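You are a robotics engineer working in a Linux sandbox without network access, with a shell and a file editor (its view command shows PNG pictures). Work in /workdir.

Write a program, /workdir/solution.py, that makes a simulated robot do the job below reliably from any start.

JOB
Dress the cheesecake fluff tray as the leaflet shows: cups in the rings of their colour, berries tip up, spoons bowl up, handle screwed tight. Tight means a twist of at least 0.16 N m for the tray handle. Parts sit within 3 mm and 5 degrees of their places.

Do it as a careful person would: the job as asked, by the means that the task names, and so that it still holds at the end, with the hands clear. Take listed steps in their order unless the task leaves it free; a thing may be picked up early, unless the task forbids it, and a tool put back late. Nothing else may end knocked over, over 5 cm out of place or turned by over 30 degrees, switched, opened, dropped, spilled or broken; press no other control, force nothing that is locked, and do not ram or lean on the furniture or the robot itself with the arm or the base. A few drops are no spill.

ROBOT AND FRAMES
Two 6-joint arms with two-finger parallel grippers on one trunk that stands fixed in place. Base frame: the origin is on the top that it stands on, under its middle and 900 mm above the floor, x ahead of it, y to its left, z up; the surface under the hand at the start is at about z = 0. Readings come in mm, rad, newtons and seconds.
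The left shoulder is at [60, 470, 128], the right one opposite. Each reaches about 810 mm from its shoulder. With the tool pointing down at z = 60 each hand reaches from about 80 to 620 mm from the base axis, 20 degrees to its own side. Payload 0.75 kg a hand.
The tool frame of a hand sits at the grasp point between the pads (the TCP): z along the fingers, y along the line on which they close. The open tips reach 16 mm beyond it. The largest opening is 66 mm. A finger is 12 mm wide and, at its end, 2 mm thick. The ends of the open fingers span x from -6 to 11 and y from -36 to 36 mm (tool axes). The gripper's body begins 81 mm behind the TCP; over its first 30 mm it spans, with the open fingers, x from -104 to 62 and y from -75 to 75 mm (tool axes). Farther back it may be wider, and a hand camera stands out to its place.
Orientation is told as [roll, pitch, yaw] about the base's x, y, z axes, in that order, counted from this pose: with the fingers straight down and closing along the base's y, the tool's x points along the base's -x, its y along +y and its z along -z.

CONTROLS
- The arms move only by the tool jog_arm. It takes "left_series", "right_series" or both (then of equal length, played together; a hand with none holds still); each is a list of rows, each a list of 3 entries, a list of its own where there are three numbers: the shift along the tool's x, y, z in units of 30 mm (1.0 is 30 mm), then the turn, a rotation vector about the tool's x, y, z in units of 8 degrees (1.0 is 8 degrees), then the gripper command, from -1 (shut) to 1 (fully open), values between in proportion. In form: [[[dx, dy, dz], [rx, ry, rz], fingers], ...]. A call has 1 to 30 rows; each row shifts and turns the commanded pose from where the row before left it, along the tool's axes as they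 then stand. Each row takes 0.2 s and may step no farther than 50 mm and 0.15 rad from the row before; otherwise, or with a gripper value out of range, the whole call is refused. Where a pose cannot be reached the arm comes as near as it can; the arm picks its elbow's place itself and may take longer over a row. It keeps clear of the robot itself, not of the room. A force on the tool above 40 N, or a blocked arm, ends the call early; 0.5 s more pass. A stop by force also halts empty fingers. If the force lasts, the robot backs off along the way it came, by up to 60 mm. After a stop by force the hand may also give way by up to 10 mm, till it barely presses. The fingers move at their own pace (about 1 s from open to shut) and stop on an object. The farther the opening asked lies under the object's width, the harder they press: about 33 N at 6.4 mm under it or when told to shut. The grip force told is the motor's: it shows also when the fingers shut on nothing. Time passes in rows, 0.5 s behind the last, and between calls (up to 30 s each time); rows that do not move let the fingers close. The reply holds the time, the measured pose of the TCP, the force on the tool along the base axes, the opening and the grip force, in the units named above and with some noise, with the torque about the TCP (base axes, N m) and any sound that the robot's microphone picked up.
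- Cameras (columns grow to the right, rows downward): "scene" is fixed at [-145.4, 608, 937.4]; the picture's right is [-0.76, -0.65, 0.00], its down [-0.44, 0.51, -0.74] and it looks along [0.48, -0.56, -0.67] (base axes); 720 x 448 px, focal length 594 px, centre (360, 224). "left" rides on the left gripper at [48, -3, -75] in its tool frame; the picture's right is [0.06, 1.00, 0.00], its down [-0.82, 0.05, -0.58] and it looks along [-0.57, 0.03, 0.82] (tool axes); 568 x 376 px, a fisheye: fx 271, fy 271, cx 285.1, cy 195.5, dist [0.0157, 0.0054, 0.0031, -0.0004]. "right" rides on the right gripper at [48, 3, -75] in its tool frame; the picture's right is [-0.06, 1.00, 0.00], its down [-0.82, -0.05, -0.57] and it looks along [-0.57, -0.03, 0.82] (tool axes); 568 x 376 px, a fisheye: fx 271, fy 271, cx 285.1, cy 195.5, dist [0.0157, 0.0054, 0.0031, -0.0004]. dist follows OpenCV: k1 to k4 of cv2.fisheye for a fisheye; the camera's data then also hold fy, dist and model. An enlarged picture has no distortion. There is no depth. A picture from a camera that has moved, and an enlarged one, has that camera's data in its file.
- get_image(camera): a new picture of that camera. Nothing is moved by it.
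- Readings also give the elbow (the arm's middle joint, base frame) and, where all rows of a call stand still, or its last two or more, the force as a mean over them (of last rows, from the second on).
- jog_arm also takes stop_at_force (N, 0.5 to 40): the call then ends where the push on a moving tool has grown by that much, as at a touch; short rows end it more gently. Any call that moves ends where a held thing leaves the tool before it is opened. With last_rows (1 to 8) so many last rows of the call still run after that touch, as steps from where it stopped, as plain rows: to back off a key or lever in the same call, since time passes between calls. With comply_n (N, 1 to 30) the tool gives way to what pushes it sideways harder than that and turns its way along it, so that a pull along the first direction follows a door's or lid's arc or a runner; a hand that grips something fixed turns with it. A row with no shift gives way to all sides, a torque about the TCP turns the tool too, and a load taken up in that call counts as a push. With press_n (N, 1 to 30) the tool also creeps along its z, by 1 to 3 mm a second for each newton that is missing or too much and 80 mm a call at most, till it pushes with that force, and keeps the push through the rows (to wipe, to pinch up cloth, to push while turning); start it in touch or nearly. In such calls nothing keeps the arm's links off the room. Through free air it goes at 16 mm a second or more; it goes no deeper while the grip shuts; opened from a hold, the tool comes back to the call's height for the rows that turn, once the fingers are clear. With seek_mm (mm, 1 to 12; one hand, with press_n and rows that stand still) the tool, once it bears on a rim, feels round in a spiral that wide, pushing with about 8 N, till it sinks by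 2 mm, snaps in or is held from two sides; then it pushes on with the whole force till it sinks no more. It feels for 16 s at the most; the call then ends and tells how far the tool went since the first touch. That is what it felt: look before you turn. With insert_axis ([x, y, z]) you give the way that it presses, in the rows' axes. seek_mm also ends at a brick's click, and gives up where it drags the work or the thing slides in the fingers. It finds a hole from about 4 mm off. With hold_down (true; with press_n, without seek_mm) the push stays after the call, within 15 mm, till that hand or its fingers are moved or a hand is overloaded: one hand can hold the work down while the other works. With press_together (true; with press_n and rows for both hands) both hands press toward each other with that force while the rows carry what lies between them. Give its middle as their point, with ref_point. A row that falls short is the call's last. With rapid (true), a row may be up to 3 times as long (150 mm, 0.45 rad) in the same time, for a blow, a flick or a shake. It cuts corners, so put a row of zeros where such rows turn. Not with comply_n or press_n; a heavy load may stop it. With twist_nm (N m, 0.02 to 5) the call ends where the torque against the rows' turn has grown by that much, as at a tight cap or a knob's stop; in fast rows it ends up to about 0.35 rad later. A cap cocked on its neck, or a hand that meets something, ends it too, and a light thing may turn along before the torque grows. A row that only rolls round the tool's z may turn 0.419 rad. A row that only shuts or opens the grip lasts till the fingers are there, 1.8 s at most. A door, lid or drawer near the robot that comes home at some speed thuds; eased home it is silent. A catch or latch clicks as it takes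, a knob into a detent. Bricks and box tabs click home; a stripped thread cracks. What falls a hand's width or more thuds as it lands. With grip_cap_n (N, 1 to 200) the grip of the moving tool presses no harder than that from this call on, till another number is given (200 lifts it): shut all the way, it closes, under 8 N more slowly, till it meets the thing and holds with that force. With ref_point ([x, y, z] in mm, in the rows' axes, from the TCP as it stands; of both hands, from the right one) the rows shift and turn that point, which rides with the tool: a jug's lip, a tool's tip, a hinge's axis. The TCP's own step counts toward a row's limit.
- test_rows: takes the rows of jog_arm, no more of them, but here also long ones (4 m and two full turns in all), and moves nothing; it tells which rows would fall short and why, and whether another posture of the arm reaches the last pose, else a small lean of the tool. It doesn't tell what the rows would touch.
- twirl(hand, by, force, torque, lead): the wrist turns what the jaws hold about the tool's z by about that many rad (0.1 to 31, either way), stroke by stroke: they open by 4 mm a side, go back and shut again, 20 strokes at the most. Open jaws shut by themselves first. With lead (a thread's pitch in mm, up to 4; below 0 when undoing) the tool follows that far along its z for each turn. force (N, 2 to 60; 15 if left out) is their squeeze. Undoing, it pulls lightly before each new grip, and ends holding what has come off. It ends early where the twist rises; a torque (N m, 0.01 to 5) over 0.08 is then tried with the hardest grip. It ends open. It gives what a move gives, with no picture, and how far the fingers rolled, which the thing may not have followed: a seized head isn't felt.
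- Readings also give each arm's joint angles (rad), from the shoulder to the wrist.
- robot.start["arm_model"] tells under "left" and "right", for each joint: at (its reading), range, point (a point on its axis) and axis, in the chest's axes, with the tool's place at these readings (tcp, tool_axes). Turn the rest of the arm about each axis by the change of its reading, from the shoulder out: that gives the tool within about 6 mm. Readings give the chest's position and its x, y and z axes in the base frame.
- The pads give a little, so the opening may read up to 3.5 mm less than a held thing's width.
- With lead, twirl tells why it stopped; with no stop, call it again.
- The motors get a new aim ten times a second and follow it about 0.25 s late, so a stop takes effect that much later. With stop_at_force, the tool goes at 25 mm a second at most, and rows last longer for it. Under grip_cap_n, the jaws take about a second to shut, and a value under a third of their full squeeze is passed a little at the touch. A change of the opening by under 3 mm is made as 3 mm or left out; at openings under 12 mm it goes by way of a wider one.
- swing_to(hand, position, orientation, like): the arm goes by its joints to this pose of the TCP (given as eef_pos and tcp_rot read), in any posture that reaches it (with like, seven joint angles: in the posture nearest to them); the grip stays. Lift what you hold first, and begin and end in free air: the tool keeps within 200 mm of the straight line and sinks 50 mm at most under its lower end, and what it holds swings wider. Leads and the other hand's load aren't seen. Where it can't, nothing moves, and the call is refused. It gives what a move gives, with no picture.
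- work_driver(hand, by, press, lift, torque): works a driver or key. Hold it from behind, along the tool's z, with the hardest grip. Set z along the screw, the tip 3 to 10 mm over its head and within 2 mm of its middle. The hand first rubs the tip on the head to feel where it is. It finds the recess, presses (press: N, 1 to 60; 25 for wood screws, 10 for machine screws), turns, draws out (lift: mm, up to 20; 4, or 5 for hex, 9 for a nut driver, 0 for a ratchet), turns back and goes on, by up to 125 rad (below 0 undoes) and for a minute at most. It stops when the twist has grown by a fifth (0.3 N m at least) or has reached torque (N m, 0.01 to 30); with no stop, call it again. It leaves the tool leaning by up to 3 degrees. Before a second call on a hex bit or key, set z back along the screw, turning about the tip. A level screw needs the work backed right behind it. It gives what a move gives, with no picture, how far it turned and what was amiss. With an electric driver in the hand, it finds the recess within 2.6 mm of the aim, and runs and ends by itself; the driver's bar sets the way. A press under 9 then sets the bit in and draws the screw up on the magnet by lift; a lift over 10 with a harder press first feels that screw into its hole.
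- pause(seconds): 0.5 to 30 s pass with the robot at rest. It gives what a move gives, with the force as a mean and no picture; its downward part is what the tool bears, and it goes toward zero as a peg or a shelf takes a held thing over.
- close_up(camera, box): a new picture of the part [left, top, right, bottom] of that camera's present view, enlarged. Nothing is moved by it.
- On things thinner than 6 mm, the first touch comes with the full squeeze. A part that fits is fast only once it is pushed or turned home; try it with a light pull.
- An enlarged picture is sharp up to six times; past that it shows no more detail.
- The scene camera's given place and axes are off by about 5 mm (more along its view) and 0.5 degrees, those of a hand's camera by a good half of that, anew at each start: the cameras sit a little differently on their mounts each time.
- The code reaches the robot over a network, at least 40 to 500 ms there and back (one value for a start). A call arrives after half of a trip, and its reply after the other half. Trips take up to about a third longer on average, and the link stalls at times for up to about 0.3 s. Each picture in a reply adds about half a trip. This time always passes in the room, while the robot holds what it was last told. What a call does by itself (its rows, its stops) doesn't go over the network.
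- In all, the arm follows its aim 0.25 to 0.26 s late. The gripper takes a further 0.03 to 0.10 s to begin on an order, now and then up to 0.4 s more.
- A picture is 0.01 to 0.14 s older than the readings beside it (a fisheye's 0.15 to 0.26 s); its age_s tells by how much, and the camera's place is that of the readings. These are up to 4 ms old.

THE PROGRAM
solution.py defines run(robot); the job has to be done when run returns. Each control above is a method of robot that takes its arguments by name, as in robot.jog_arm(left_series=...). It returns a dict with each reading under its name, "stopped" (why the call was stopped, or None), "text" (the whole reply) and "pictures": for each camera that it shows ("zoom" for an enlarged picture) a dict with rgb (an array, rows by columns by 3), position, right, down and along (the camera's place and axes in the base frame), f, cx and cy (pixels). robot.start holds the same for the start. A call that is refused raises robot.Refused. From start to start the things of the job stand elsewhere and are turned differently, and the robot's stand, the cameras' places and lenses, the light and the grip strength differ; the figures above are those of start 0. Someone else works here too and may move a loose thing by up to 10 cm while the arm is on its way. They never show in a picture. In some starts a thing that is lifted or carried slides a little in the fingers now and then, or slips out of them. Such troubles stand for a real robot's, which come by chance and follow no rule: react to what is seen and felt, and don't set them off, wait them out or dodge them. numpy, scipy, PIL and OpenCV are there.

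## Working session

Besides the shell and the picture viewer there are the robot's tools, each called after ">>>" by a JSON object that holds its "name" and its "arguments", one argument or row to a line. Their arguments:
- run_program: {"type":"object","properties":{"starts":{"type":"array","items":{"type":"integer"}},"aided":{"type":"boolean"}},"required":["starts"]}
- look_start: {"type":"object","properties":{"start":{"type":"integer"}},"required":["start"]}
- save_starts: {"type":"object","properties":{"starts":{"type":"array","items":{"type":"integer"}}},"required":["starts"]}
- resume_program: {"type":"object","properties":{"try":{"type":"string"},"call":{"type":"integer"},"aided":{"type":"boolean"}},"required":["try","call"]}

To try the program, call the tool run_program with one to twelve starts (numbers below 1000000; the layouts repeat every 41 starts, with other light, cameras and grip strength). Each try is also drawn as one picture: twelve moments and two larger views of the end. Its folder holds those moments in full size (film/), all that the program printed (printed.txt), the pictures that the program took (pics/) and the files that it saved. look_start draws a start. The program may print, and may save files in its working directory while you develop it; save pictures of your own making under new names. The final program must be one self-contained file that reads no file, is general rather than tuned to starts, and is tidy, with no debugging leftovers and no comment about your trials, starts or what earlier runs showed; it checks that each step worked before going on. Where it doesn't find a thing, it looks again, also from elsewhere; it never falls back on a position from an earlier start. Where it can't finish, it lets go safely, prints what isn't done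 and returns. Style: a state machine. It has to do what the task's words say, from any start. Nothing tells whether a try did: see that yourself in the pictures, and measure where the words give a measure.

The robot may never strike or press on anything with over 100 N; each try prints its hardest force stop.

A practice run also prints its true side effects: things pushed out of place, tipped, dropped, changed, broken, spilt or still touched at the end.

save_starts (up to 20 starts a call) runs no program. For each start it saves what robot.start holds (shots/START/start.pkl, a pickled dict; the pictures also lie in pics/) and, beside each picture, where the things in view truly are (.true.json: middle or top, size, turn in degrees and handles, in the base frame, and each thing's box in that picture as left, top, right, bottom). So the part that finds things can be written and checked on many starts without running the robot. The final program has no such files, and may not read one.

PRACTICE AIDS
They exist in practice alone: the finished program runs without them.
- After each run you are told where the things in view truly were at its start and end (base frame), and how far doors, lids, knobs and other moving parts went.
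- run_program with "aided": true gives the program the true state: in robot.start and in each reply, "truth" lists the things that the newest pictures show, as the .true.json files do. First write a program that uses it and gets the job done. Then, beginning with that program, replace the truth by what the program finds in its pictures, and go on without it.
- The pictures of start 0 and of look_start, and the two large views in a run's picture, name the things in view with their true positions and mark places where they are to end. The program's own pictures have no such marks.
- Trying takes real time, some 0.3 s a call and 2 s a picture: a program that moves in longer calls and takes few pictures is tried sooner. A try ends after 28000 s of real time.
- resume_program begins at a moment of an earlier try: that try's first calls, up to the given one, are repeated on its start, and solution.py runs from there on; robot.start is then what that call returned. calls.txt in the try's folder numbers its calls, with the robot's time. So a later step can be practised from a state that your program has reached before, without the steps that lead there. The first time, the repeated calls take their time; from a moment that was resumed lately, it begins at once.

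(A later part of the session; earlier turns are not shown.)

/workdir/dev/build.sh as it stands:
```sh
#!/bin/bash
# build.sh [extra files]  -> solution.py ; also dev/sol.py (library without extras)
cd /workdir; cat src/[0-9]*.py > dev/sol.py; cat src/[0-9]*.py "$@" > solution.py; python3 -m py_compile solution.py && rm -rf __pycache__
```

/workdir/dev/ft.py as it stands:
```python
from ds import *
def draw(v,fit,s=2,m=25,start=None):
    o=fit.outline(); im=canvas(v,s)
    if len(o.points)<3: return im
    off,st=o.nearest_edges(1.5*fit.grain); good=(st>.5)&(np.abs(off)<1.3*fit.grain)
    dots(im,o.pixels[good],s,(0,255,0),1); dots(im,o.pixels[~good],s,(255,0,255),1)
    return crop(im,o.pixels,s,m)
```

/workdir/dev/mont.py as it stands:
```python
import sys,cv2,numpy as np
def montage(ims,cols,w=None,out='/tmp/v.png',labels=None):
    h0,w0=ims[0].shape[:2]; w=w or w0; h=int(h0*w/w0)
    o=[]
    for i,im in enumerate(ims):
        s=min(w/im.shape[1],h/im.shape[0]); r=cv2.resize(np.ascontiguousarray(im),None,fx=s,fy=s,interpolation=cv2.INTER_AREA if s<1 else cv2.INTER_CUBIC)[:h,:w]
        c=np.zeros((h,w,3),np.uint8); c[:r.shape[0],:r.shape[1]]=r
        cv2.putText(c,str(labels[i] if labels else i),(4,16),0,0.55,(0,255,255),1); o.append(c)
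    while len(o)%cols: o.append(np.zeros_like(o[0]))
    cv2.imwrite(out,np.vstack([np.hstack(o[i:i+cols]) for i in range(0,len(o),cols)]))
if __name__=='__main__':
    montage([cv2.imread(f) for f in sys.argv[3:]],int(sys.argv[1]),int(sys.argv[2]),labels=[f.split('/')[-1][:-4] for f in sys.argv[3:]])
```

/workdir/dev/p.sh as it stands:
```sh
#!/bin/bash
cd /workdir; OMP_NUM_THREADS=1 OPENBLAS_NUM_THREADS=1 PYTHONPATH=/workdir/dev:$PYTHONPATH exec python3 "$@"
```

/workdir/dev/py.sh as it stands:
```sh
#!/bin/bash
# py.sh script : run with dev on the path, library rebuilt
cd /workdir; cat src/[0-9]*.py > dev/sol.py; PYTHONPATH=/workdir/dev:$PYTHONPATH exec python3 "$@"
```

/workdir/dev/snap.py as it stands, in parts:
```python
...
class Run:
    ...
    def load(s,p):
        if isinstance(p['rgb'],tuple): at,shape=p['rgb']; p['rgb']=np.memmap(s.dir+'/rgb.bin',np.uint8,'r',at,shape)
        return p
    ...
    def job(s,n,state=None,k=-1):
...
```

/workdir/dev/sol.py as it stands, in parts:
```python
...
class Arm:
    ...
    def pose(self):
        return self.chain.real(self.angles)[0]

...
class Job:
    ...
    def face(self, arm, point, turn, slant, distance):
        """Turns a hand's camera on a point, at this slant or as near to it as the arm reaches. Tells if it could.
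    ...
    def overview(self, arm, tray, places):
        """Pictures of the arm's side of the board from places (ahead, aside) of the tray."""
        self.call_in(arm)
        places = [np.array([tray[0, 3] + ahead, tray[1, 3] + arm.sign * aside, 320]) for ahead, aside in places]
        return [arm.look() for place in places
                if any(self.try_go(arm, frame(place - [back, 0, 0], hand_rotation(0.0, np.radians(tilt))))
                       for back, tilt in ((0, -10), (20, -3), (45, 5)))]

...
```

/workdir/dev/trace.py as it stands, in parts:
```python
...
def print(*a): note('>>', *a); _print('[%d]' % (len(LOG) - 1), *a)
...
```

>>> {"name": "run_program", "arguments": {
  "starts": [70,24,42,95,97,99,102,104],
  "aided": true
}}

```text
start 70: the program ran to its end; ended at 160 s after 67 calls; force stops 0; side effects: none; picture: runs/030_start70/film.png
truly, at the start (base frame, mm): round serving tray middle [325.0, -10.0, 87.0], turned -90.0 degrees; vanilla fluff cup middle [430.0, 310.0, 98.0], turned -90.0 degrees; strawberry fluff cup middle [335.0, 205.0, 98.0], turned -90.0 degrees; cocoa fluff cup middle [240.0, 310.0, 98.0], turned -90.0 degrees; vanilla fluff cup middle [240.0, 205.0, 98.0], turned -90.0 degrees; strawberry fluff cup middle [335.0, 310.0, 98.0], turned -90.0 degrees; cocoa fluff cup middle [430.0, 205.0, 98.0], turned -90.0 degrees; tasting spoon middle [435.0, -194.0, 116.0], turned -90.0 degrees; tasting spoon middle [435.0, -228.0, 116.0], turned -90.0 degrees; tasting spoon middle [435.0, -262.0, 116.0], turned -90.0 degrees; tasting spoon middle [435.0, -296.0, 116.0], turned -90.0 degrees; tasting spoon middle [435.0, -330.0, 116.0], turned -90.0 degrees; tasting spoon middle [435.0, -364.0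, 116.0], turned -90.0 degrees; garnish berry middle [345.0, -211.0, 81.0], turned -90.0 degrees; garnish berry middle [345.0, -272.0, 81.0], turned -20.0 degrees; garnish berry middle [345.0, -334.0, 81.0], turned 50.0 degrees
truly, at the end (base frame, mm): round serving tray middle [325.0, -10.0, 87.0], turned -90.0 degrees; vanilla fluff cup middle [430.0, 310.0, 98.0], turned -90.0 degrees; strawberry fluff cup middle [335.0, 205.0, 98.0], turned -90.0 degrees; cocoa fluff cup middle [240.0, 310.0, 98.0], turned -90.0 degrees; vanilla fluff cup middle [240.0, 205.0, 98.0], turned -90.0 degrees; strawberry fluff cup middle [335.0, 310.0, 98.0], turned -90.0 degrees; cocoa fluff cup middle [430.0, 205.0, 98.0], turned -90.0 degrees; tasting spoon middle [435.0, -194.0, 116.0], turned -90.0 degrees; tasting spoon middle [435.0, -228.0, 116.0], turned -90.0 degrees; tasting spoon middle [435.0, -262.0, 116.0], turned -90.0 degrees; tasting spoon middle [435.0, -296.0, 116.0], turned -90.0 degrees; tasting spoon middle [435.0, -330.0, 116.0], turned -90.0 degrees; tasting spoon middle [435.0, -364.0, 116.0], turned -90.0 degrees; garnish berry middle [345.0, -211.0, 81.0], turned -90.0 degrees; garnish berry middle [345.0, -272.0, 81.0], turned -20.0 degrees; garnish berry middle [345.0, -334.0, 81.0], turned 50.0 degrees
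[66] In survey: row 18 steps farther than a row can; nothing moved.
[66] Traceback (most recent call last):
  File "solution.py", line 2799, in run
    try: prologue(job, tap); job.run(); epilogue(job, tap)
                             ~~~~~~~^^
  File "solution.py", line 1850, in run
    state = state()
  File "solution.py", line 2720, in g
    r = f(job); p = job.part; dt = _time.process_time() - t
  File "solution.py", line 2617, in recover
    part, arm = self.part, self.part.arm
                           ^^^^^^^^^^^^^
AttributeError: 'NoneType' object has no attribute 'arm'

[66] wall 243 cpu 57 {'start': (1, 0), 'jog_arm': (35, 69), 'get_image': (25, 38), 'close_up': (6, 6)}

start 24: the program ran to its end; ended at 1751 s after 984 calls; force stops 0; side effects: none; picture: runs/030_start24/film.png
truly, at the start (base frame, mm): round serving tray middle [325.0, -10.0, 87.0], turned -90.0 degrees; vanilla fluff cup middle [430.0, 310.0, 98.0], turned -90.0 degrees; strawberry fluff cup middle [335.0, 205.0, 98.0], turned -90.0 degrees; cocoa fluff cup middle [240.0, 310.0, 98.0], turned -90.0 degrees; vanilla fluff cup middle [240.0, 205.0, 98.0], turned -90.0 degrees; strawberry fluff cup middle [335.0, 310.0, 98.0], turned -90.0 degrees; cocoa fluff cup middle [430.0, 205.0, 98.0], turned -90.0 degrees; tasting spoon middle [435.0, -194.0, 116.0], turned -90.0 degrees; tasting spoon middle [435.0, -228.0, 116.0], turned -90.0 degrees; tasting spoon middle [435.0, -262.0, 116.0], turned -90.0 degrees; tasting spoon middle [435.0, -296.0, 116.0], turned -90.0 degrees; tasting spoon middle [435.0, -330.0, 116.0], turned -90.0 degrees; tasting spoon middle [435.0, -364.0, 116.0], turned -90.0 degrees; garnish berry middle [345.0, -211.0, 81.0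], turned -90.0 degrees; garnish berry middle [345.0, -272.0, 81.0], turned -20.0 degrees; garnish berry middle [345.0, -334.0, 81.0], turned 50.0 degrees
truly, at the end (base frame, mm): round serving tray middle [324.0, -11.0, 87.0], turned -90.0 degrees; vanilla fluff cup middle [325.0, 68.0, 107.0], turned -140.0 degrees; strawberry fluff cup middle [256.0, 29.0, 107.0], turned -121.0 degrees; cocoa fluff cup middle [256.0, -51.0, 107.0], turned -110.0 degrees; vanilla fluff cup middle [324.0, -92.0, 107.0], turned -90.0 degrees; strawberry fluff cup middle [394.0, -52.0, 107.0], turned -128.0 degrees; cocoa fluff cup middle [393.0, 28.0, 107.0], turned -100.0 degrees; tasting spoon middle [272.0, -99.0, 134.0], turned -91.0 degrees; tasting spoon middle [376.0, -103.0, 134.0], turned -92.0 degrees; tasting spoon middle [220.0, -9.0, 134.0], turned -90.0 degrees; tasting spoon middle [429.0, -12.0, 134.0], turned -91.0 degrees; tasting spoon middle [273.0, 81.0, 134.0], turned -91.0 degrees; tasting spoon middle [377.0, 81.0, 134.0], turned -91.0 degrees; garnish berry middle [326.0, -93.0, 150.0], turned -121.0 degrees; garnish berry middle [256.0, -52.0, 150.0], turned 51.0 degrees; garnish berry middle [255.0, 28.0, 150.0], turned 71.0 degrees
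[599] The berry sits 1.9 mm off.
[601] The berry sits 3.4 mm off.
[606] The berry sits 2.7 mm off.
[608] The berry sits 2.4 mm off.
[917] The tray is dressed.
[984] wall 1906 cpu 188 {'start': (1, 0), 'jog_arm': (620, 1152), 'get_image': (167, 211), 'close_up': (197, 250)}

start 42: the program ran to its end; ended at 1531 s after 977 calls; force stops 0; side effects: none; picture: runs/030_start42/film.png
truly, at the start (base frame, mm): round serving tray middle [325.0, -10.0, 87.0], turned -90.0 degrees; vanilla fluff cup middle [430.0, 310.0, 98.0], turned -90.0 degrees; strawberry fluff cup middle [335.0, 205.0, 98.0], turned -90.0 degrees; cocoa fluff cup middle [240.0, 310.0, 98.0], turned -90.0 degrees; vanilla fluff cup middle [240.0, 205.0, 98.0], turned -90.0 degrees; strawberry fluff cup middle [335.0, 310.0, 98.0], turned -90.0 degrees; cocoa fluff cup middle [430.0, 205.0, 98.0], turned -90.0 degrees; tasting spoon middle [435.0, -194.0, 116.0], turned -90.0 degrees; tasting spoon middle [435.0, -228.0, 116.0], turned -90.0 degrees; tasting spoon middle [435.0, -262.0, 116.0], turned -90.0 degrees; tasting spoon middle [435.0, -296.0, 116.0], turned -90.0 degrees; tasting spoon middle [435.0, -330.0, 116.0], turned -90.0 degrees; tasting spoon middle [435.0, -364.0, 116.0], turned -90.0 degrees; garnish berry middle [345.0, -211.0, 81.0], turned -90.0 degrees; garnish berry middle [345.0, -272.0, 81.0], turned -20.0 degrees; garnish berry middle [345.0, -334.0, 81.0], turned 50.0 degrees
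truly, at the end (base frame, mm): round serving tray middle [325.0, -10.0, 87.0], turned -90.0 degrees; vanilla fluff cup middle [324.0, 70.0, 107.0], turned -140.0 degrees; strawberry fluff cup middle [255.0, 31.0, 107.0], turned -121.0 degrees; cocoa fluff cup middle [254.0, -49.0, 107.0], turned -110.0 degrees; vanilla fluff cup middle [324.0, -90.0, 107.0], turned -100.0 degrees; strawberry fluff cup middle [393.0, -49.0, 107.0], turned -130.0 degrees; cocoa fluff cup middle [394.0, 29.0, 107.0], turned -104.0 degrees; tasting spoon middle [272.0, -97.0, 134.0], turned -91.0 degrees; tasting spoon middle [378.0, -100.0, 134.0], turned -91.0 degrees; tasting spoon middle [221.0, -10.0, 134.0], turned -91.0 degrees; tasting spoon middle [429.0, -8.0, 134.0], turned -93.0 degrees; tasting spoon middle [273.0, 82.0, 134.0], turned -92.0 degrees; tasting spoon middle [377.0, 82.0, 134.0], turned -92.0 degrees; garnish berry middle [325.0, -89.0, 150.0], turned -121.0 degrees; garnish berry middle [254.0, -49.0, 150.0], turned 59.0 degrees; garnish berry middle [254.0, 32.0, 150.0], turned 65.0 degrees
[134] In carry: the left arm was stopped in row 6 (left hand): the held thing left the tool; the commanded pose is now the measured one.
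[376] The spoon sits 2.4 mm off.
[542] The berry is not where it should be.
[626] The berry sits 2.3 mm off.
[628] The berry sits 3.0 mm off.
[637] The berry sits 3.0 mm off.
[911] The tray is dressed.
[977] wall 1774 cpu 206 {'start': (1, 0), 'jog_arm': (591, 1052), 'get_image': (179, 190), 'close_up': (207, 230)}

start 95: the program ran to its end; ended at 1995 s after 1371 calls; force stops 0; side effects: none; picture: runs/030_start95/film.png
truly, at the start (base frame, mm): round serving tray middle [325.0, 40.0, 87.0], turned -90.0 degrees; vanilla fluff cup middle [430.0, 360.0, 98.0], turned -90.0 degrees; strawberry fluff cup middle [335.0, 255.0, 98.0], turned -90.0 degrees; cocoa fluff cup middle [240.0, 360.0, 98.0], turned -90.0 degrees; vanilla fluff cup middle [240.0, 255.0, 98.0], turned -90.0 degrees; strawberry fluff cup middle [335.0, 360.0, 98.0], turned -90.0 degrees; cocoa fluff cup middle [430.0, 255.0, 98.0], turned -90.0 degrees; tasting spoon middle [435.0, -144.0, 116.0], turned -90.0 degrees; tasting spoon middle [435.0, -178.0, 116.0], turned -90.0 degrees; tasting spoon middle [435.0, -212.0, 116.0], turned -90.0 degrees; tasting spoon middle [435.0, -246.0, 116.0], turned -90.0 degrees; tasting spoon middle [435.0, -280.0, 116.0], turned -90.0 degrees; tasting spoon middle [435.0, -314.0, 116.0], turned -90.0 degrees; garnish berry middle [345.0, -160.0, 81.0], turned -90.0 degrees; garnish berry middle [346.0, -222.0, 81.0], turned -20.0 degrees; garnish berry middle [345.0, -283.0, 81.0], turned 50.0 degrees
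truly, at the end (base frame, mm): round serving tray middle [324.0, 43.0, 87.0], turned -91.0 degrees; vanilla fluff cup middle [325.0, 122.0, 107.0], turned -121.0 degrees; strawberry fluff cup middle [256.0, 84.0, 107.0], turned -101.0 degrees; cocoa fluff cup middle [393.0, 82.0, 107.0], turned -101.0 degrees; vanilla fluff cup middle [322.0, -37.0, 107.0], turned -84.0 degrees; strawberry fluff cup middle [392.0, 3.0, 107.0], turned -121.0 degrees; cocoa fluff cup middle [254.0, 5.0, 107.0], turned -131.0 degrees; tasting spoon middle [272.0, -45.0, 134.0], turned -92.0 degrees; tasting spoon middle [375.0, -49.0, 134.0], turned -93.0 degrees; tasting spoon middle [220.0, 46.0, 134.0], turned -91.0 degrees; tasting spoon middle [275.0, 135.0, 134.0], turned -92.0 degrees; tasting spoon middle [378.0, 130.0, 134.0], turned -91.0 degrees; garnish berry middle [323.0, -36.0, 150.0], turned -132.0 degrees; garnish berry middle [393.0, 4.0, 150.0], turned -1.0 degrees; garnish berry middle [255.0, 84.0, 150.0], turned 69.0 degrees; garnish berry middle [254.0, 5.0, 150.0], turned 169.0 degrees
[112] The cup is not where it should be.
[328] The spoon sits 2.7 mm off.
[453] The spoon sits 4.1 mm off.
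[530] The spoon sits 2.8 mm off.
[567] The spoon sits 6.0 mm off.
[655] The spoon sits 3.4 mm off.
[940] The berry sits 2.2 mm off.
[943] The berry sits 1.9 mm off.
[945] The berry sits 3.8 mm off.
[949] The berry sits 1.9 mm off.
[951] The berry sits 2.2 mm off.
[1303] The tray is dressed.
[1371] wall 2315 cpu 222 {'start': (1, 0), 'jog_arm': (753, 1273), 'get_image': (325, 372), 'close_up': (293, 346)}

start 97: the program ran to its end; ended at 1861 s after 1288 calls; force stops 0; side effects: none; picture: runs/030_start97/film.png
truly, at the start (base frame, mm): round serving tray middle [325.0, -10.0, 87.0], turned -90.0 degrees; vanilla fluff cup middle [430.0, 310.0, 98.0], turned -90.0 degrees; strawberry fluff cup middle [335.0, 205.0, 98.0], turned -90.0 degrees; cocoa fluff cup middle [240.0, 310.0, 98.0], turned -90.0 degrees; vanilla fluff cup middle [240.0, 205.0, 98.0], turned -90.0 degrees; strawberry fluff cup middle [335.0, 310.0, 98.0], turned -90.0 degrees; cocoa fluff cup middle [430.0, 205.0, 98.0], turned -90.0 degrees; tasting spoon middle [435.0, -194.0, 116.0], turned -90.0 degrees; tasting spoon middle [435.0, -228.0, 116.0], turned -90.0 degrees; tasting spoon middle [435.0, -262.0, 116.0], turned -90.0 degrees; tasting spoon middle [435.0, -296.0, 116.0], turned -90.0 degrees; tasting spoon middle [435.0, -330.0, 116.0], turned -90.0 degrees; tasting spoon middle [435.0, -364.0, 116.0], turned -90.0 degrees; garnish berry middle [345.0, -211.0, 81.0], turned -90.0 degrees; garnish berry middle [345.0, -272.0, 81.0], turned -20.0 degrees; garnish berry middle [345.0, -334.0, 81.0], turned 50.0 degrees
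truly, at the end (base frame, mm): round serving tray middle [327.0, -9.0, 87.0], turned -90.0 degrees; vanilla fluff cup middle [326.0, 71.0, 107.0], turned -141.0 degrees; strawberry fluff cup middle [258.0, 32.0, 107.0], turned -121.0 degrees; cocoa fluff cup middle [257.0, -48.0, 107.0], turned -111.0 degrees; vanilla fluff cup middle [326.0, -90.0, 107.0], turned -90.0 degrees; strawberry fluff cup middle [395.0, -49.0, 107.0], turned -130.0 degrees; cocoa fluff cup middle [396.0, 30.0, 107.0], turned -101.0 degrees; tasting spoon middle [274.0, -97.0, 134.0], turned -90.0 degrees; tasting spoon middle [379.0, -98.0, 134.0], turned -91.0 degrees; tasting spoon middle [223.0, -8.0, 134.0], turned -91.0 degrees; tasting spoon middle [431.0, -7.0, 134.0], turned -91.0 degrees; tasting spoon middle [275.0, 84.0, 134.0], turned -91.0 degrees; tasting spoon middle [379.0, 83.0, 134.0], turned -92.0 degrees; garnish berry middle [326.0, -89.0, 150.0], turned -120.0 degrees; garnish berry middle [258.0, -48.0, 150.0], turned 40.0 degrees; garnish berry middle [258.0, 33.0, 150.0], turned 69.0 degrees
[262] The spoon sits 3.0 mm off.
[420] The spoon sits 2.8 mm off.
[773] The berry sits 1.8 mm off.
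[777] The berry sits 2.2 mm off.
[780] The berry sits 2.1 mm off.
[869] The spoon sits 2.1 mm off.
[882] The berry sits 1.7 mm off.
[1218] The tray is dressed.
[1288] wall 2290 cpu 203 {'start': (1, 0), 'jog_arm': (629, 1188), 'get_image': (355, 429), 'close_up': (304, 384)}

start 99: the program ran to its end; ended at 1744 s after 1197 calls; force stops 0; side effects: none; picture: runs/030_start99/film.png
truly, at the start (base frame, mm): round serving tray middle [325.0, -10.0, 87.0], turned -90.0 degrees; vanilla fluff cup middle [430.0, 310.0, 98.0], turned -90.0 degrees; strawberry fluff cup middle [335.0, 205.0, 98.0], turned -90.0 degrees; cocoa fluff cup middle [240.0, 310.0, 98.0], turned -90.0 degrees; vanilla fluff cup middle [240.0, 205.0, 98.0], turned -90.0 degrees; strawberry fluff cup middle [335.0, 310.0, 98.0], turned -90.0 degrees; cocoa fluff cup middle [430.0, 205.0, 98.0], turned -90.0 degrees; tasting spoon middle [435.0, -194.0, 116.0], turned -90.0 degrees; tasting spoon middle [435.0, -228.0, 116.0], turned -90.0 degrees; tasting spoon middle [435.0, -262.0, 116.0], turned -90.0 degrees; tasting spoon middle [435.0, -296.0, 116.0], turned -90.0 degrees; tasting spoon middle [435.0, -330.0, 116.0], turned -90.0 degrees; tasting spoon middle [435.0, -364.0, 116.0], turned -90.0 degrees; garnish berry middle [345.0, -211.0, 81.0], turned -90.0 degrees; garnish berry middle [345.0, -272.0, 81.0], turned -20.0 degrees; garnish berry middle [345.0, -334.0, 81.0], turned 50.0 degrees
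truly, at the end (base frame, mm): round serving tray middle [322.0, -15.0, 87.0], turned -91.0 degrees; vanilla fluff cup middle [324.0, 64.0, 107.0], turned -141.0 degrees; strawberry fluff cup middle [254.0, 26.0, 107.0], turned -122.0 degrees; cocoa fluff cup middle [252.0, -54.0, 107.0], turned -111.0 degrees; vanilla fluff cup middle [319.0, -94.0, 107.0], turned -81.0 degrees; strawberry fluff cup middle [391.0, -57.0, 107.0], turned -121.0 degrees; cocoa fluff cup middle [391.0, 24.0, 107.0], turned -101.0 degrees; tasting spoon middle [268.0, -101.0, 134.0], turned -91.0 degrees; tasting spoon middle [370.0, -106.0, 134.0], turned -92.0 degrees; tasting spoon middle [218.0, -10.0, 134.0], turned -92.0 degrees; tasting spoon middle [425.0, -16.0, 134.0], turned -91.0 degrees; tasting spoon middle [272.0, 74.0, 134.0], turned -92.0 degrees; tasting spoon middle [377.0, 74.0, 134.0], turned -92.0 degrees; garnish berry middle [319.0, -95.0, 150.0], turned -121.0 degrees; garnish berry middle [251.0, -53.0, 150.0], turned 50.0 degrees; garnish berry middle [254.0, 27.0, 150.0], turned 69.0 degrees
[249] The spoon sits 3.3 mm off.
[446] The spoon sits 6.0 mm off.
[769] The berry sits 2.6 mm off.
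[771] The berry sits 3.8 mm off.
[776] The berry sits 2.2 mm off.
[778] The berry sits 2.1 mm off.
[1127] The tray is dressed.
[1197] wall 2108 cpu 196 {'start': (1, 0), 'jog_arm': (676, 1194), 'get_image': (300, 345), 'close_up': (221, 276)}

start 102: the program ran to its end; ended at 1769 s after 1159 calls; force stops 0; side effects: none; picture: runs/030_start102/film.png
truly, at the start (base frame, mm): round serving tray middle [325.0, -10.0, 87.0], turned -90.0 degrees; vanilla fluff cup middle [430.0, 310.0, 98.0], turned -90.0 degrees; strawberry fluff cup middle [335.0, 205.0, 98.0], turned -90.0 degrees; cocoa fluff cup middle [240.0, 310.0, 98.0], turned -90.0 degrees; vanilla fluff cup middle [240.0, 205.0, 98.0], turned -90.0 degrees; strawberry fluff cup middle [335.0, 310.0, 98.0], turned -90.0 degrees; cocoa fluff cup middle [430.0, 205.0, 98.0], turned -90.0 degrees; tasting spoon middle [435.0, -194.0, 116.0], turned -90.0 degrees; tasting spoon middle [435.0, -228.0, 116.0], turned -90.0 degrees; tasting spoon middle [435.0, -262.0, 116.0], turned -90.0 degrees; tasting spoon middle [435.0, -296.0, 116.0], turned -90.0 degrees; tasting spoon middle [435.0, -330.0, 116.0], turned -90.0 degrees; tasting spoon middle [435.0, -364.0, 116.0], turned -90.0 degrees; garnish berry middle [345.0, -211.0, 81.0], turned -90.0 degrees; garnish berry middle [345.0, -272.0, 81.0], turned -20.0 degrees; garnish berry middle [345.0, -334.0, 81.0], turned 50.0 degrees
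truly, at the end (base frame, mm): round serving tray middle [325.0, -10.0, 87.0], turned -90.0 degrees; vanilla fluff cup middle [325.0, 69.0, 107.0], turned -140.0 degrees; strawberry fluff cup middle [256.0, 29.0, 107.0], turned -121.0 degrees; cocoa fluff cup middle [255.0, -51.0, 107.0], turned -110.0 degrees; vanilla fluff cup middle [326.0, -91.0, 107.0], turned -90.0 degrees; strawberry fluff cup middle [395.0, -49.0, 107.0], turned -130.0 degrees; cocoa fluff cup middle [394.0, 30.0, 107.0], turned -100.0 degrees; tasting spoon middle [275.0, -100.0, 134.0], turned -89.0 degrees; tasting spoon middle [379.0, -101.0, 134.0], turned -90.0 degrees; tasting spoon middle [222.0, -11.0, 134.0], turned -91.0 degrees; tasting spoon middle [430.0, -9.0, 134.0], turned -92.0 degrees; tasting spoon middle [273.0, 82.0, 134.0], turned -92.0 degrees; tasting spoon middle [377.0, 82.0, 134.0], turned -90.0 degrees; garnish berry middle [326.0, -91.0, 150.0], turned -121.0 degrees; garnish berry middle [255.0, -50.0, 150.0], turned 40.0 degrees; garnish berry middle [255.0, 29.0, 150.0], turned 70.0 degrees
[322] In lower: the spoon does not go into its seat.
[336] In lower: the spoon does not go into its seat.
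[496] The spoon sits 5.6 mm off.
[761] The spoon sits 2.6 mm off.
[768] The berry sits 3.3 mm off.
[778] The berry sits 1.6 mm off.
[1094] The tray is dressed.
[1159] wall 2113 cpu 196 {'start': (1, 0), 'jog_arm': (628, 1169), 'get_image': (273, 322), 'close_up': (258, 322)}

start 104: the program ran to its end; ended at 1941 s after 1260 calls; force stops 0; side effects: none; picture: runs/030_start104/film.png
truly, at the start (base frame, mm): round serving tray middle [325.0, -10.0, 87.0], turned -90.0 degrees; vanilla fluff cup middle [430.0, 310.0, 98.0], turned -90.0 degrees; strawberry fluff cup middle [335.0, 205.0, 98.0], turned -90.0 degrees; cocoa fluff cup middle [240.0, 310.0, 98.0], turned -90.0 degrees; vanilla fluff cup middle [240.0, 205.0, 98.0], turned -90.0 degrees; strawberry fluff cup middle [335.0, 310.0, 98.0], turned -90.0 degrees; cocoa fluff cup middle [430.0, 205.0, 98.0], turned -90.0 degrees; tasting spoon middle [435.0, -194.0, 116.0], turned -90.0 degrees; tasting spoon middle [435.0, -228.0, 116.0], turned -90.0 degrees; tasting spoon middle [435.0, -262.0, 116.0], turned -90.0 degrees; tasting spoon middle [435.0, -296.0, 116.0], turned -90.0 degrees; tasting spoon middle [435.0, -330.0, 116.0], turned -90.0 degrees; tasting spoon middle [435.0, -364.0, 116.0], turned -90.0 degrees; garnish berry middle [345.0, -210.0, 81.0], turned -90.0 degrees; garnish berry middle [346.0, -272.0, 81.0], turned -20.0 degrees; garnish berry middle [345.0, -333.0, 81.0], turned 50.0 degrees
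truly, at the end (base frame, mm): round serving tray middle [322.0, -13.0, 87.0], turned -91.0 degrees; vanilla fluff cup middle [323.0, 67.0, 107.0], turned -141.0 degrees; strawberry fluff cup middle [253.0, 29.0, 107.0], turned -121.0 degrees; cocoa fluff cup middle [253.0, -52.0, 107.0], turned -111.0 degrees; vanilla fluff cup middle [320.0, -94.0, 107.0], turned -91.0 degrees; strawberry fluff cup middle [391.0, -54.0, 107.0], turned -131.0 degrees; cocoa fluff cup middle [393.0, 25.0, 107.0], turned -101.0 degrees; tasting spoon middle [269.0, -100.0, 134.0], turned -90.0 degrees; tasting spoon middle [372.0, -102.0, 134.0], turned -91.0 degrees; tasting spoon middle [218.0, -11.0, 134.0], turned -92.0 degrees; tasting spoon middle [426.0, -15.0, 134.0], turned -91.0 degrees; tasting spoon middle [271.0, 78.0, 134.0], turned -92.0 degrees; tasting spoon middle [376.0, 78.0, 134.0], turned -91.0 degrees; garnish berry middle [321.0, -95.0, 150.0], turned -122.0 degrees; garnish berry middle [253.0, -52.0, 150.0], turned 39.0 degrees; garnish berry middle [252.0, 29.0, 150.0], turned 68.0 degrees
[401] The spoon sits 2.5 mm off.
[802] The berry sits 2.2 mm off.
[804] The berry sits 4.9 mm off.
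[807] The berry sits 3.6 mm off.
[809] The berry sits 2.0 mm off.
[812] The berry sits 2.2 mm off.
[1188] The tray is dressed.
[1260] wall 2237 cpu 186 {'start': (1, 0), 'jog_arm': (616, 1151), 'get_image': (395, 493), 'close_up': (249, 329)}
```

```bash
cd /workdir; for s in 24 42 99; do echo == $s; grep "YAW\|EPILOGUE" runs/030_start$s/notes.txt | sed "s/('handle', //; s/('tray', /T/; s/\[\]$//; s/YAW //; s/ \+/ /g" | cut -c1-110 | awk '!(/light/ && seen[$3]++)' | head -44; done
```

```text
== 24
809 light 6 [T[325.0, -10.0, 87.0], -90.0, 0)]
818 light 7 [T[325.0, -10.0, 87.0], -90.0, 0)]
827 light 8 [T[325.0, -10.0, 87.0], -90.0, 0)]
836 light 9 [T[325.0, -10.0, 87.0], -90.0, 0)]
847 light 10 [T[325.0, -10.0, 87.0], -90.0, 0)]
857 light 11 [T[325.0, -10.0, 87.0], -90.0, 0)]
867 firm 0.18 [T[325.0, -11.0, 87.0], -90.0, 0)] 
869 firm 0.14 [T[325.0, -11.0, 87.0], -90.0, 0)] 
871 firm 0.27 [T[325.0, -11.0, 87.0], -90.0, 0)] 
917 EPILOGUE
920 light 12 [T[325.0, -11.0, 87.0], -90.0, 0)]
933 firm 0.27 [T[324.0, -11.0, 87.0], -90.0, 0)] 
935 firm 0.14 [T[324.0, -11.0, 87.0], -90.0, 0)] 
937 firm 0.22 [T[324.0, -11.0, 87.0], -90.0, 0)] 
939 firm 0.26 [T[324.0, -11.0, 87.0], -90.0, 0)] 
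941 firm 0.12 [T[324.0, -11.0, 87.0], -90.0, 0)] 
943 firm 0.26 [T[324.0, -11.0, 87.0], -90.0, 0)] 
945 firm 0.16 [T[324.0, -11.0, 87.0], -90.0, 0)] 
947 firm 0.24 [T[324.0, -11.0, 87.0], -90.0, 0)] 
949 open [T[324.0, -11.0, 87.0], -90.0, 0)]
952 firm -0.12 [T[324.0, -11.0, 87.0], -90.0, 0)] 
954 firm -0.25 [T[324.0, -11.0, 87.0], -90.0, 0)] 
956 firm -0.23 [T[324.0, -11.0, 87.0], -90.0, 0)] 
958 firm -0.27 [T[324.0, -11.0, 87.0], -90.0, 0)] 
960 firm -0.32 [T[324.0, -11.0, 87.0], -90.0, 0)] 
962 firm -0.25 [T[324.0, -11.0, 87.0], -90.0, 0)] 
964 firm -0.26 [T[324.0, -11.0, 87.0], -90.0, 0)] 
966 firm -0.22 [T[324.0, -11.0, 87.0], -90.0, 0)] 
968 firm -0.21 [T[324.0, -11.0, 87.0], -90.0, 0)] 
970 firm -0.21 [T[324.0, -11.0, 87.0], -90.0, 0)] 
972 firm -0.17 [T[324.0, -11.0, 87.0], -90.0, 0)] 
974 firm -0.13 [T[324.0, -11.0, 87.0], -90.0, 0)] 
976 firm -0.16 [T[324.0, -11.0, 87.0], -90.0, 0)] 
978 firm -0.15 [T[324.0, -11.0, 87.0], -90.0, 0)] 
980 firm -0.02 [T[324.0, -11.0, 87.0], -90.0, 0)] 
982 firm 0.01 [T[324.0, -11.0, 87.0], -90.0, 0)] 
== 42
800 light 6 [T[326.0, -8.0, 87.0], -90.0, 0)]
809 light 7 [T[326.0, -8.0, 87.0], -90.0, 0)]
819 light 8 [T[326.0, -8.0, 87.0], -90.0, 0)]
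829 light 9 [T[326.0, -8.0, 87.0], -90.0, 0)]
840 light 10 [T[326.0, -8.0, 87.0], -90.0, 0)]
851 light 11 [T[326.0, -8.0, 87.0], -90.0, 0)]
861 firm 0.15 [T[326.0, -8.0, 87.0], -90.0, 0)] 
863 firm 0.24 [T[326.0, -8.0, 87.0], -90.0, 0)] 
865 firm 0.25 [T[326.0, -8.0, 87.0], -90.0, 0)] 
867 firm 0.23 [T[326.0, -8.0, 87.0], -90.0, 0)] 
869 firm 0.28 [T[326.0, -8.0, 87.0], -90.0, 0)] 
911 EPILOGUE
914 light 12 [T[326.0, -8.0, 87.0], -90.0, 0)]
926 firm 0.25 [T[326.0, -8.0, 87.0], -90.0, 0)] 
928 firm 0.31 [T[325.0, -9.0, 87.0], -90.0, 0)] 
930 firm 0.25 [T[325.0, -9.0, 87.0], -90.0, 0)] 
932 firm 0.26 [T[325.0, -9.0, 87.0], -90.0, 0)] 
934 firm 0.26 [T[325.0, -9.0, 87.0], -90.0, 0)] 
936 firm 0.16 [T[325.0, -9.0, 87.0], -90.0, 0)] 
938 firm 0.40 [T[325.0, -9.0, 87.0], -90.0, 0)] 
940 firm 0.20 [T[325.0, -9.0, 87.0], -90.0, 0)] 
942 open [T[325.0, -9.0, 87.0], -90.0, 0)]
945 firm -0.19 [T[325.0, -9.0, 87.0], -90.0, 0)] 
947 firm -0.17 [T[325.0, -9.0, 87.0], -90.0, 0)] 
949 firm -0.26 [T[325.0, -9.0, 87.0], -90.0, 0)] 
951 firm -0.30 [T[325.0, -9.0, 87.0], -90.0, 0)] 
953 firm -0.26 [T[325.0, -9.0, 87.0], -90.0, 0)] 
955 firm -0.24 [T[325.0, -9.0, 87.0], -90.0, 0)] 
957 firm -0.24 [T[325.0, -10.0, 87.0], -90.0, 0)] 
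959 firm -0.12 [T[325.0, -10.0, 87.0], -90.0, 0)] 
961 firm -0.14 [T[325.0, -10.0, 87.0], -90.0, 0)] 
963 firm -0.14 [T[325.0, -10.0, 87.0], -90.0, 0)] 
965 firm -0.16 [T[325.0, -10.0, 87.0], -90.0, 0)] 
967 firm -0.12 [T[325.0, -10.0, 87.0], -90.0, 0)] 
969 firm -0.12 [T[325.0, -10.0, 87.0], -90.0, 0)] 
971 firm -0.03 [T[325.0, -10.0, 87.0], -90.0, 0)] 
973 firm -0.07 [T[325.0, -10.0, 87.0], -90.0, 0)] 
975 firm -0.06 [T[325.0, -10.0, 87.0], -90.0, 0)] 
== 99
1004 light 6 [T[324.0, -10.0, 87.0], -90.0, 0)]
1017 light 7 [T[324.0, -10.0, 87.0], -90.0, 0)]
1028 light 8 [T[324.0, -10.0, 87.0], -90.0, 0)]
1039 light 9 [T[324.0, -10.0, 87.0], -90.0, 0)]
1052 light 10 [T[324.0, -10.0, 87.0], -90.0, 0)]
1064 light 11 [T[324.0, -10.0, 87.0], -90.0, 0)]
1076 firm 0.23 [T[324.0, -10.0, 87.0], -90.0, 0)] 
1078 firm 0.35 [T[324.0, -11.0, 87.0], -90.0, 0)] 
1127 EPILOGUE
1130 light 12 [T[324.0, -11.0, 87.0], -90.0, 0)]
1146 firm 0.33 [T[324.0, -11.0, 87.0], -90.0, 0)] 
1148 firm 0.34 [T[323.0, -13.0, 87.0], -91.0, 0)] 
1150 firm 0.33 [T[323.0, -13.0, 87.0], -91.0, 0)] 
1152 firm 0.22 [T[323.0, -13.0, 87.0], -91.0, 0)] 
1154 firm 0.47 [T[323.0, -14.0, 87.0], -92.0, 0)] 
1156 firm 0.27 [T[323.0, -14.0, 87.0], -92.0, 0)] 
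1158 firm 0.42 [T[323.0, -14.0, 87.0], -92.0, 0)] 
1160 firm 0.21 [T[323.0, -14.0, 87.0], -92.0, 0)] 
1162 open [T[323.0, -14.0, 87.0], -92.0, 0)]
1165 firm -0.15 [T[323.0, -14.0, 87.0], -92.0, 0)] 
1167 firm -0.28 [T[323.0, -14.0, 87.0], -92.0, 0)] 
1169 firm -0.25 [T[323.0, -14.0, 87.0], -92.0, 0)] 
1171 firm -0.22 [T[322.0, -14.0, 87.0], -92.0, 0)] 
1173 firm -0.20 [T[322.0, -14.0, 87.0], -92.0, 0)] 
1175 firm -0.21 [T[322.0, -14.0, 87.0], -92.0, 0)] 
1177 firm -0.18 [T[322.0, -14.0, 87.0], -92.0, 0)] 
1179 firm -0.11 [T[322.0, -14.0, 87.0], -92.0, 0)] 
1181 firm -0.09 [T[322.0, -15.0, 87.0], -91.0, 0)] 
1183 firm -0.08 [T[322.0, -15.0, 87.0], -91.0, 0)] 
1185 firm -0.07 [T[322.0, -15.0, 87.0], -91.0, 0)] 
1187 firm 0.01 [T[321.0, -15.0, 87.0], -91.0, 0)] 
1189 firm 0.03 [T[322.0, -15.0, 87.0], -91.0, 0)] 
1191 firm -0.02 [T[322.0, -15.0, 87.0], -91.0, 0)] 
1193 firm -0.01 [T[322.0, -15.0, 87.0], -91.0, 0)] 
1195 firm 0.01 [T[322.0, -15.0, 87.0], -91.0, 0)] 
```

```bash
cd /workdir; cat src/50_room.py | sed -n 1,150p
```

```text
# ---------------------------------------------------------------- keeping clear

BACK_WALL, SIDE_WALL = 545.0, 640.0    # the room left to the arms: ahead of the robot and to either side
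WAY_MARGIN = 11.0                      # clearance kept on the way, mm
IDLE_HAND = np.array([[0, 0, -20, 55], [0, 0, -90, 90], [-90, 0, -114, 45], [0, 0, -170, 55]], float)


def hand_spheres(opening):
    """Spheres (x, y, z, radius) that cover the gripper, tool frame."""
    spheres = []
    for depth in (0, 5, 11, 18, 26, 35, 45, 55, 66, 78):
        xs = np.linspace(-0.8 - 0.4 * min(depth, 68), 9.2 + 0.26 * min(depth, 68), 2 + depth // 15)
        ys = opening / 2 + np.linspace(0.1 * depth, 1.7 + 0.48 * depth, 2 + depth // 25)
        spheres += [(x, side * y, 15.3 - depth, 0.3) for x in xs for y in ys for side in (-1, 1)]
    spheres += [(x, y, -82, 11) for x in (-10, 10) for y in range(-68, 69, 17)]
    spheres += [(50, 0, -84, 14), (32, 0, -92, 14), (0, 0, -125, 42), (0, 0, -160, 42), (0, 0, -200, 42)]
    spheres += [(x, 0, -114, 32) for x in (-45, -75, -102)]
    return np.array(spheres, float)


def arm_spheres(chain, angles):
    """Spheres that cover the arm from above its shoulder to its wrist."""
    joints = chain.real(angles)[2]
    shares = np.linspace(0, 1, 8)[:, None]
    centres = np.vstack([joints[1] + (0.5 + shares / 2) * (joints[2] - joints[1]),
                         joints[2] + shares * (joints[4] - joints[2])])
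    return np.c_[centres, np.full(len(centres), 42.0)]


def carried(pose, spheres):
    return np.c_[apply(pose, spheres[:, :3]), spheres[:, 3]]


def hand_at(point, azimuth, tilt):
    """The tool pose that has the fingertips at a point."""
    rotation = hand_rotation(azimuth, tilt)
    return frame(point - rotation @ PINCH, rotation)


def between(start, goal, stride):
    change = difference(goal, start)
    steps = int(max(np.linalg.norm(change[:3]), 150 * np.linalg.norm(change[3:])) / stride) + 1
    return [nudge(start, change * share) for share in np.linspace(0, 1, steps + 1)]


def overlap(discs, spheres, gap):
    """Which discs (x, y, radius) come within a gap of the box that holds the spheres in plan."""
    low, high = (spheres[:, :2] - spheres[:, 3:]).min(0), (spheres[:, :2] + spheres[:, 3:]).max(0)
    return np.all((discs[:, :2] + discs[:, 2:] + gap > low) & (discs[:, :2] - discs[:, 2:] - gap < high), 1)


class Room:
    """What an arm has to keep clear of: a floor, the walls, upright posts (x, y, radius, top), spheres and a slab.

    The slab is given by the pose of the middle of its top and its half sizes.
    """

    def __init__(self, floor, posts=(), spheres=(), slab=None):
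        self.floor, self.slab = floor, slab
        self.posts = np.reshape(posts, (-1, 4)).astype(float)
        self.spheres = np.reshape(spheres, (-1, 4)).astype(float)

    def clearance(self, spheres):
        """The least gap between these spheres and the room, up to a little over the margin."""
        centres, radii = spheres[:, :3], spheres[:, 3]
        x, y, z = centres.T
        gap = min(WAY_MARGIN + 2, (z - radii).min() - self.floor, SIDE_WALL - (np.abs(y) + radii).max(),
                  BACK_WALL + (0.25 * (z - BOARD) - x - radii).min())
        if self.slab:
            local = apply(invert(self.slab[0]), centres)
            beyond = np.c_[np.abs(local[:, :2]) - self.slab[1], local[:, 2]]
            gap = (np.linalg.norm(np.maximum(beyond, 0), axis=1) - radii).min(initial=gap)
        low = z - radii < self.posts[:, 3].max(initial=0) + gap
        if low.any():
            x, y, z, radius = spheres[low].T[..., None]
            near = (self.posts[:, 3] + gap > (z - radius).min()) & overlap(self.posts[:, :3], spheres[low], gap)
            px, py, girth, top = self.posts[near].T
            beside, above = np.hypot(x - px, y - py) - girth, z - top
            apart = np.where((beside > 0) & (above > 0), np.hypot(beside, above), np.maximum(beside, above))
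            gap = (apart - radius).min(initial=gap)
        near = self.spheres[overlap(self.spheres[:, [0, 1, 3]], spheres, gap)]
        return float((cdist(centres, near[:, :3]) - radii[:, None] - near[:, 3]).min(initial=gap))

    def along(self, poses, spheres):
        """The least clearance of spheres that ride with the tool through these poses."""
        return min(self.clearance(carried(pose, spheres)) for pose in poses)

    def admits(self, arm, path):
        """Whether there is a path of joint angles and the arm's links are clear all along it."""
        return path is not None and all(self.clearance(arm_spheres(arm.chain, angles)) > 0 for angles in path)

    def route(self, arm, angles, goal, spheres):
        """Poses by which the hand, with these spheres, gets from these joint angles to the goal; None if none do."""
        start = arm.chain.real(angles)[0]
        ends = [(pose[:3, 3], self.along([pose], spheres) - 1.0) for pose in (start, goal)]
        posture = arm.reach(goal)
        if ends[1][1] < -1 or not self.admits(arm, posture):
            return None

        def clear(pose):
            need = min([WAY_MARGIN] + [gap + np.linalg.norm((pose[:3, 3] - end) * [0.15, 0.15, 0.04])
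                                       for end, gap in ends])
            return self.along([pose], spheres) >= need

        def passable(*poses):
            return all(clear(step) for stride in (45.0, 10.0)
                       for a, b in zip(poses, poses[1:]) for step in between(a, b, stride))

        def gates(end):
            """Poses above an end, some drawn in toward the shoulder or pushed out, that lead straight to it."""
            inward = unit((arm.chain.shoulder - end[:3, 3]) * [1, 1, 0])
            poses = [shifted(end, rise * UP + back * inward)
                     for rise in (0, 12, 25, 40, 55, 70, 90, 115, 145, 180) for back in (0, 30, 70, -40)]
            return [end] + [pose for pose in poses[1:] if arm.chain.strain(pose) < 0.995 and passable(end, pose)]

        def ways():
            yield [start, goal]
            sideways = np.cross(UP, unit((goal - start)[:3, 3] * [1, 1, 0]))
            halfway = arm.chain.real((angles + posture[0]) / 2)[0][:3, :3]
            far_round, options = abs(posture[0][5] - angles[5]) > 2.2, []
            for first, last, detour in product(gates(start), gates(goal), (0, 50, -50, 120, -120)):
                legs = np.linalg.norm(np.diff([pose[:3, 3] for pose in (start, first, last, goal)], axis=0), axis=1)
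                options.append((legs @ [1.5, 1, 1.5] + 1.5 * abs(detour), first, detour, last))
            for _, first, detour, last in sorted(options, key=lambda option: option[0]):
                middle = frame((first + last)[:3, 3] / 2 + detour * sideways, halfway)
                yield [first] + [middle] * bool(detour or far_round) + [last]

        for way in islice((way for way in ways() if passable(*way)), 150):
            poses = [pose for pose in way if pose is not start and pose is not goal] + [goal]
            if self.admits(arm, arm.trace(poses, angles=angles)):
                return poses
        return None

    def postures(self, arm, choices, opening, way_in):
        """Of (penalty, tool pose, ...) choices, those that the arm can take by their way in, the best first."""
        spheres, rated = hand_spheres(opening), []
        for choice in choices:
            penalty, pose = choice[:2]
            askew = abs(wrap(bearing(facing(pose)) - bearing(pose[:3, 3] - arm.chain.shoulder)))
            if askew < 2.9 and arm.chain.strain(pose) < 0.99 and self.along([pose], spheres) > 2:
                way = way_in(pose)
                gap = self.along([step for a, b in zip(way, way[1:]) for step in between(a, b, 13.0)], spheres)
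                strain = max(0.0, max(arm.chain.strain(step) for step in way) - 0.94)
                if gap > 2:
                    rated.append((min(gap, 9) - 100 * strain - 1.5 * askew - 15 * (askew > 1.9) - penalty, way, choice))
        for _, way, choice in sorted(rated, key=lambda entry: -entry[0]):
            if self.admits(arm, arm.reach(*way)):
                yield choice
```

```bash
cd /workdir; tail -12 runs/030_start70/calls.txt | cut -c1-200; cat runs/030_start70/notes.txt | head -5 | cut -c1-300; cat > /tmp/q.py <<'E'
import sys; sys.path.insert(0,'/workdir/dev')
from snap import *
r=Run('030_start70'); print([(n,x) for n,x,_ in r.snaps])
j=r.job(66,'recover')
print([(p.name,p.pose[:3,3].round()) for p in j.table.parts])
for a in j.arms: print(a.side,a.pose[:3,3],np.round(a.angles,2).tolist(),np.round(a.command,2).tolist(), np.round(a.friction.state[:6],3).tolist())
E
bash dev/py.sh /tmp/q.py; bash dev/build.sh dev/trace.py
```

```text
55 121.8 s close_up
56 124.4 s jog_arm
57 124.5 s close_up
58 131.7 s jog_arm
59 131.8 s close_up
60 134.4 s jog_arm
61 134.5 s close_up
62 149.2 s jog_arm
63 151.2 s jog_arm
64 151.3 s close_up
65 153.9 s jog_arm
66 154.0 s close_up
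0 survey   
66 >> In survey: row 18 steps farther than a row can; nothing moved.
66 recover   
66 >> Traceback (most recent call last):
  File "solution.py", line 2799, in run
[(0, 'survey'), (66, 'recover')]
[('cup', array([232., 309.,  64.])), ('cup', array([328., 310.,  64.])), ('cup', array([424., 203.,  64.])), ('cup', array([424., 310.,  64.])), ('cup', array([327., 205.,  64.])), ('cup', array([233., 207.,  64.])), ('berry', array([ 273., -211.,   64.])), ('berry', array([ 334., -336.,   64.])), ('berry', array([ 335., -211.,   64.])), ('berry', array([ 273., -273.,   64.])), ('berry', array([ 334., -274.,   64.])), ('berry', array([ 272., -335.,   64.])), ('handle', array([ 209., -355.,   64.]))]
right [ 400.9 -331.2  274.2] [0.26, -0.12, 1.59, 0.24, 1.39, -0.78] [0.26, -0.12, 1.58, 0.24, 1.39, -0.78] [0.838, -0.716, -4.982, -0.008, 0.014, 0.001]
left [303.2 368.6 312.6] [0.38, -0.28, 1.58, 0.02, 1.81, -0.04] [0.38, -0.29, 1.57, 0.02, 1.82, -0.04] [0.506, 0.238, -5.801, 0.001, 0.018, 0.0]
```

```bash
cd /workdir; cat > /tmp/q.py <<'E'
import sys; sys.path.insert(0,'/workdir/dev')
from snap import *
r=Run('030_start70')
j=r.job(66,'recover'); arm=j.arms[0]
class Stop(Exception): pass
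def jog(rows,**k):
    m=max(max(np.linalg.norm(x[0])*30/50,np.radians(np.linalg.norm(x[1])*8)/0.15) for x in rows); print('  rows',len(rows),'max %.2f'%m); raise Stop()
arm._jog=jog
_t=arm.trace; last=[None]
def tr(*a,**k):
    last[0]=_t(*a,**k); return last[0]
arm.trace=tr
def show():
    P=np.array([arm.angles]+last[0]); print('   maxstep',np.round(np.abs(np.diff(P,axis=0)).max(0),2).tolist(),'minbend %.2f'%P[:,4].min())
for places in ([(20,190)],[(60,260)]):
    try: j.overview(arm,j.table.tray,places)
    except Stop: show()
for y in (-194,-230,-280,-330,-364):
  for turn in (0,-35):
    try: j.face(arm,np.array([425,y,115.]),turn,32,250)
    except Stop: show()
E
bash dev/p.sh /tmp/q.py; awk '$1>=50' runs/030_start70/calls.txt | head -0; python3 - <<'E'
import pickle
log=pickle.load(open('/workdir/runs/030_start70/log.pkl','rb'))[0]
for k in range(50,67):
    e=log[k]; print(k,e['name'],{a:(len(v) if 'series' in a else v) for a,v in e['args'].items()},e['reply'].get('right_eef_pos'))
E
```

```text
  rows 15 max 0.63
   maxstep [0.05, 0.04, 0.07, 0.04, 0.06, 0.15] minbend 1.39
  rows 15 max 0.63
   maxstep [0.03, 0.04, 0.06, 0.04, 0.06, 0.13] minbend 1.39
  rows 7 max 0.62
   maxstep [0.08, 0.01, 0.02, 0.06, 0.04, 0.17] minbend 1.27
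  rows 6 max 0.44
   maxstep [0.05, 0.04, 0.04, 0.0, 0.0, 0.01] minbend 1.39
  rows 8 max 0.59
   maxstep [0.06, 0.02, 0.02, 0.05, 0.03, 0.15] minbend 1.27
  rows 4 max 0.48
   maxstep [0.05, 0.03, 0.04, 0.0, 0.0, 0.01] minbend 1.39
  rows 9 max 0.60
   maxstep [0.04, 0.02, 0.03, 0.04, 0.03, 0.13] minbend 1.27
  rows 2 max 0.19
   maxstep [0.01, 0.01, 0.01, 0.0, 0.0, 0.0] minbend 1.39
  rows 10 max 0.63
   maxstep [0.02, 0.03, 0.03, 0.04, 0.03, 0.11] minbend 1.28
  rows 5 max 0.41
   maxstep [0.05, 0.03, 0.03, 0.0, 0.0, 0.01] minbend 1.39
  rows 11 max 0.65
   maxstep [0.01, 0.03, 0.03, 0.03, 0.02, 0.1] minbend 1.28
  rows 6 max 0.48
   maxstep [0.06, 0.03, 0.04, 0.0, 0.0, 0.01] minbend 1.39
50 get_image {'camera': 'right'} None
51 jog_arm {'right_series': 7} [294.7, -334.2, 319.2]
52 get_image {'camera': 'right'} None
53 jog_arm {'right_series': 7} [312.9, -365.0, 314.6]
54 jog_arm {'left_series': 7} [312.7, -365.2, 314.4]
55 close_up {'camera': 'left', 'box': [212, 23, 347, 158]} None
56 jog_arm {'left_series': 9} [312.5, -365.4, 314.2]
57 close_up {'camera': 'left', 'box': [207, 23, 345, 160]} None
58 jog_arm {'left_series': 11} [312.3, -365.7, 314.6]
59 close_up {'camera': 'left', 'box': [197, 5, 366, 174]} None
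60 jog_arm {'left_series': 9} [312.2, -365.8, 314.7]
61 close_up {'camera': 'left', 'box': [189, 2, 366, 180]} None
62 jog_arm {'left_series': 14} [311.9, -366.4, 315.2]
63 jog_arm {'right_series': 7} [380.8, -302.7, 278.4]
64 close_up {'camera': 'right', 'box': [144, 0, 401, 256]} None
65 jog_arm {'right_series': 9} [410.0, -328.0, 277.3]
66 close_up {'camera': 'right', 'box': [149, 0, 396, 247]} None
```

```bash
cd /workdir; cat > /tmp/q.py <<'E'
import sys; sys.path.insert(0,'/workdir/dev')
from snap import *
r=Run('030_start70')
j=r.job(66,'recover'); arm=j.arms[0]
class Stop(Exception): pass
M=[0,0]
def jog(rows,**k):
    q=[max(np.linalg.norm(x[0])*30/50,np.radians(np.linalg.norm(x[1])*8)/0.15) for x in rows]; M[:]=max(q),np.argmax(q)+1; raise Stop()
arm._jog=jog
_t=arm.trace; last=[None]
def tr(*a,**k):
    last[0]=_t(*a,**k); return last[0]
arm.trace=tr
for x in range(160,480,40):
 for y in range(-470,-100,45):
    try: j.face(arm,np.array([x,y,115.]),0,32,250)
    except Stop:
        P=np.array([arm.angles]+last[0]); s=np.abs(np.diff(P,axis=0)).max(0)
        if s.max()>0.25 or M[0]>0.95: print(x,y,np.round(M,2).tolist(),np.round(s,2).tolist(),np.round(P[-1],2).tolist())
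E
bash dev/p.sh /tmp/q.py
```

```text
(no output)
```

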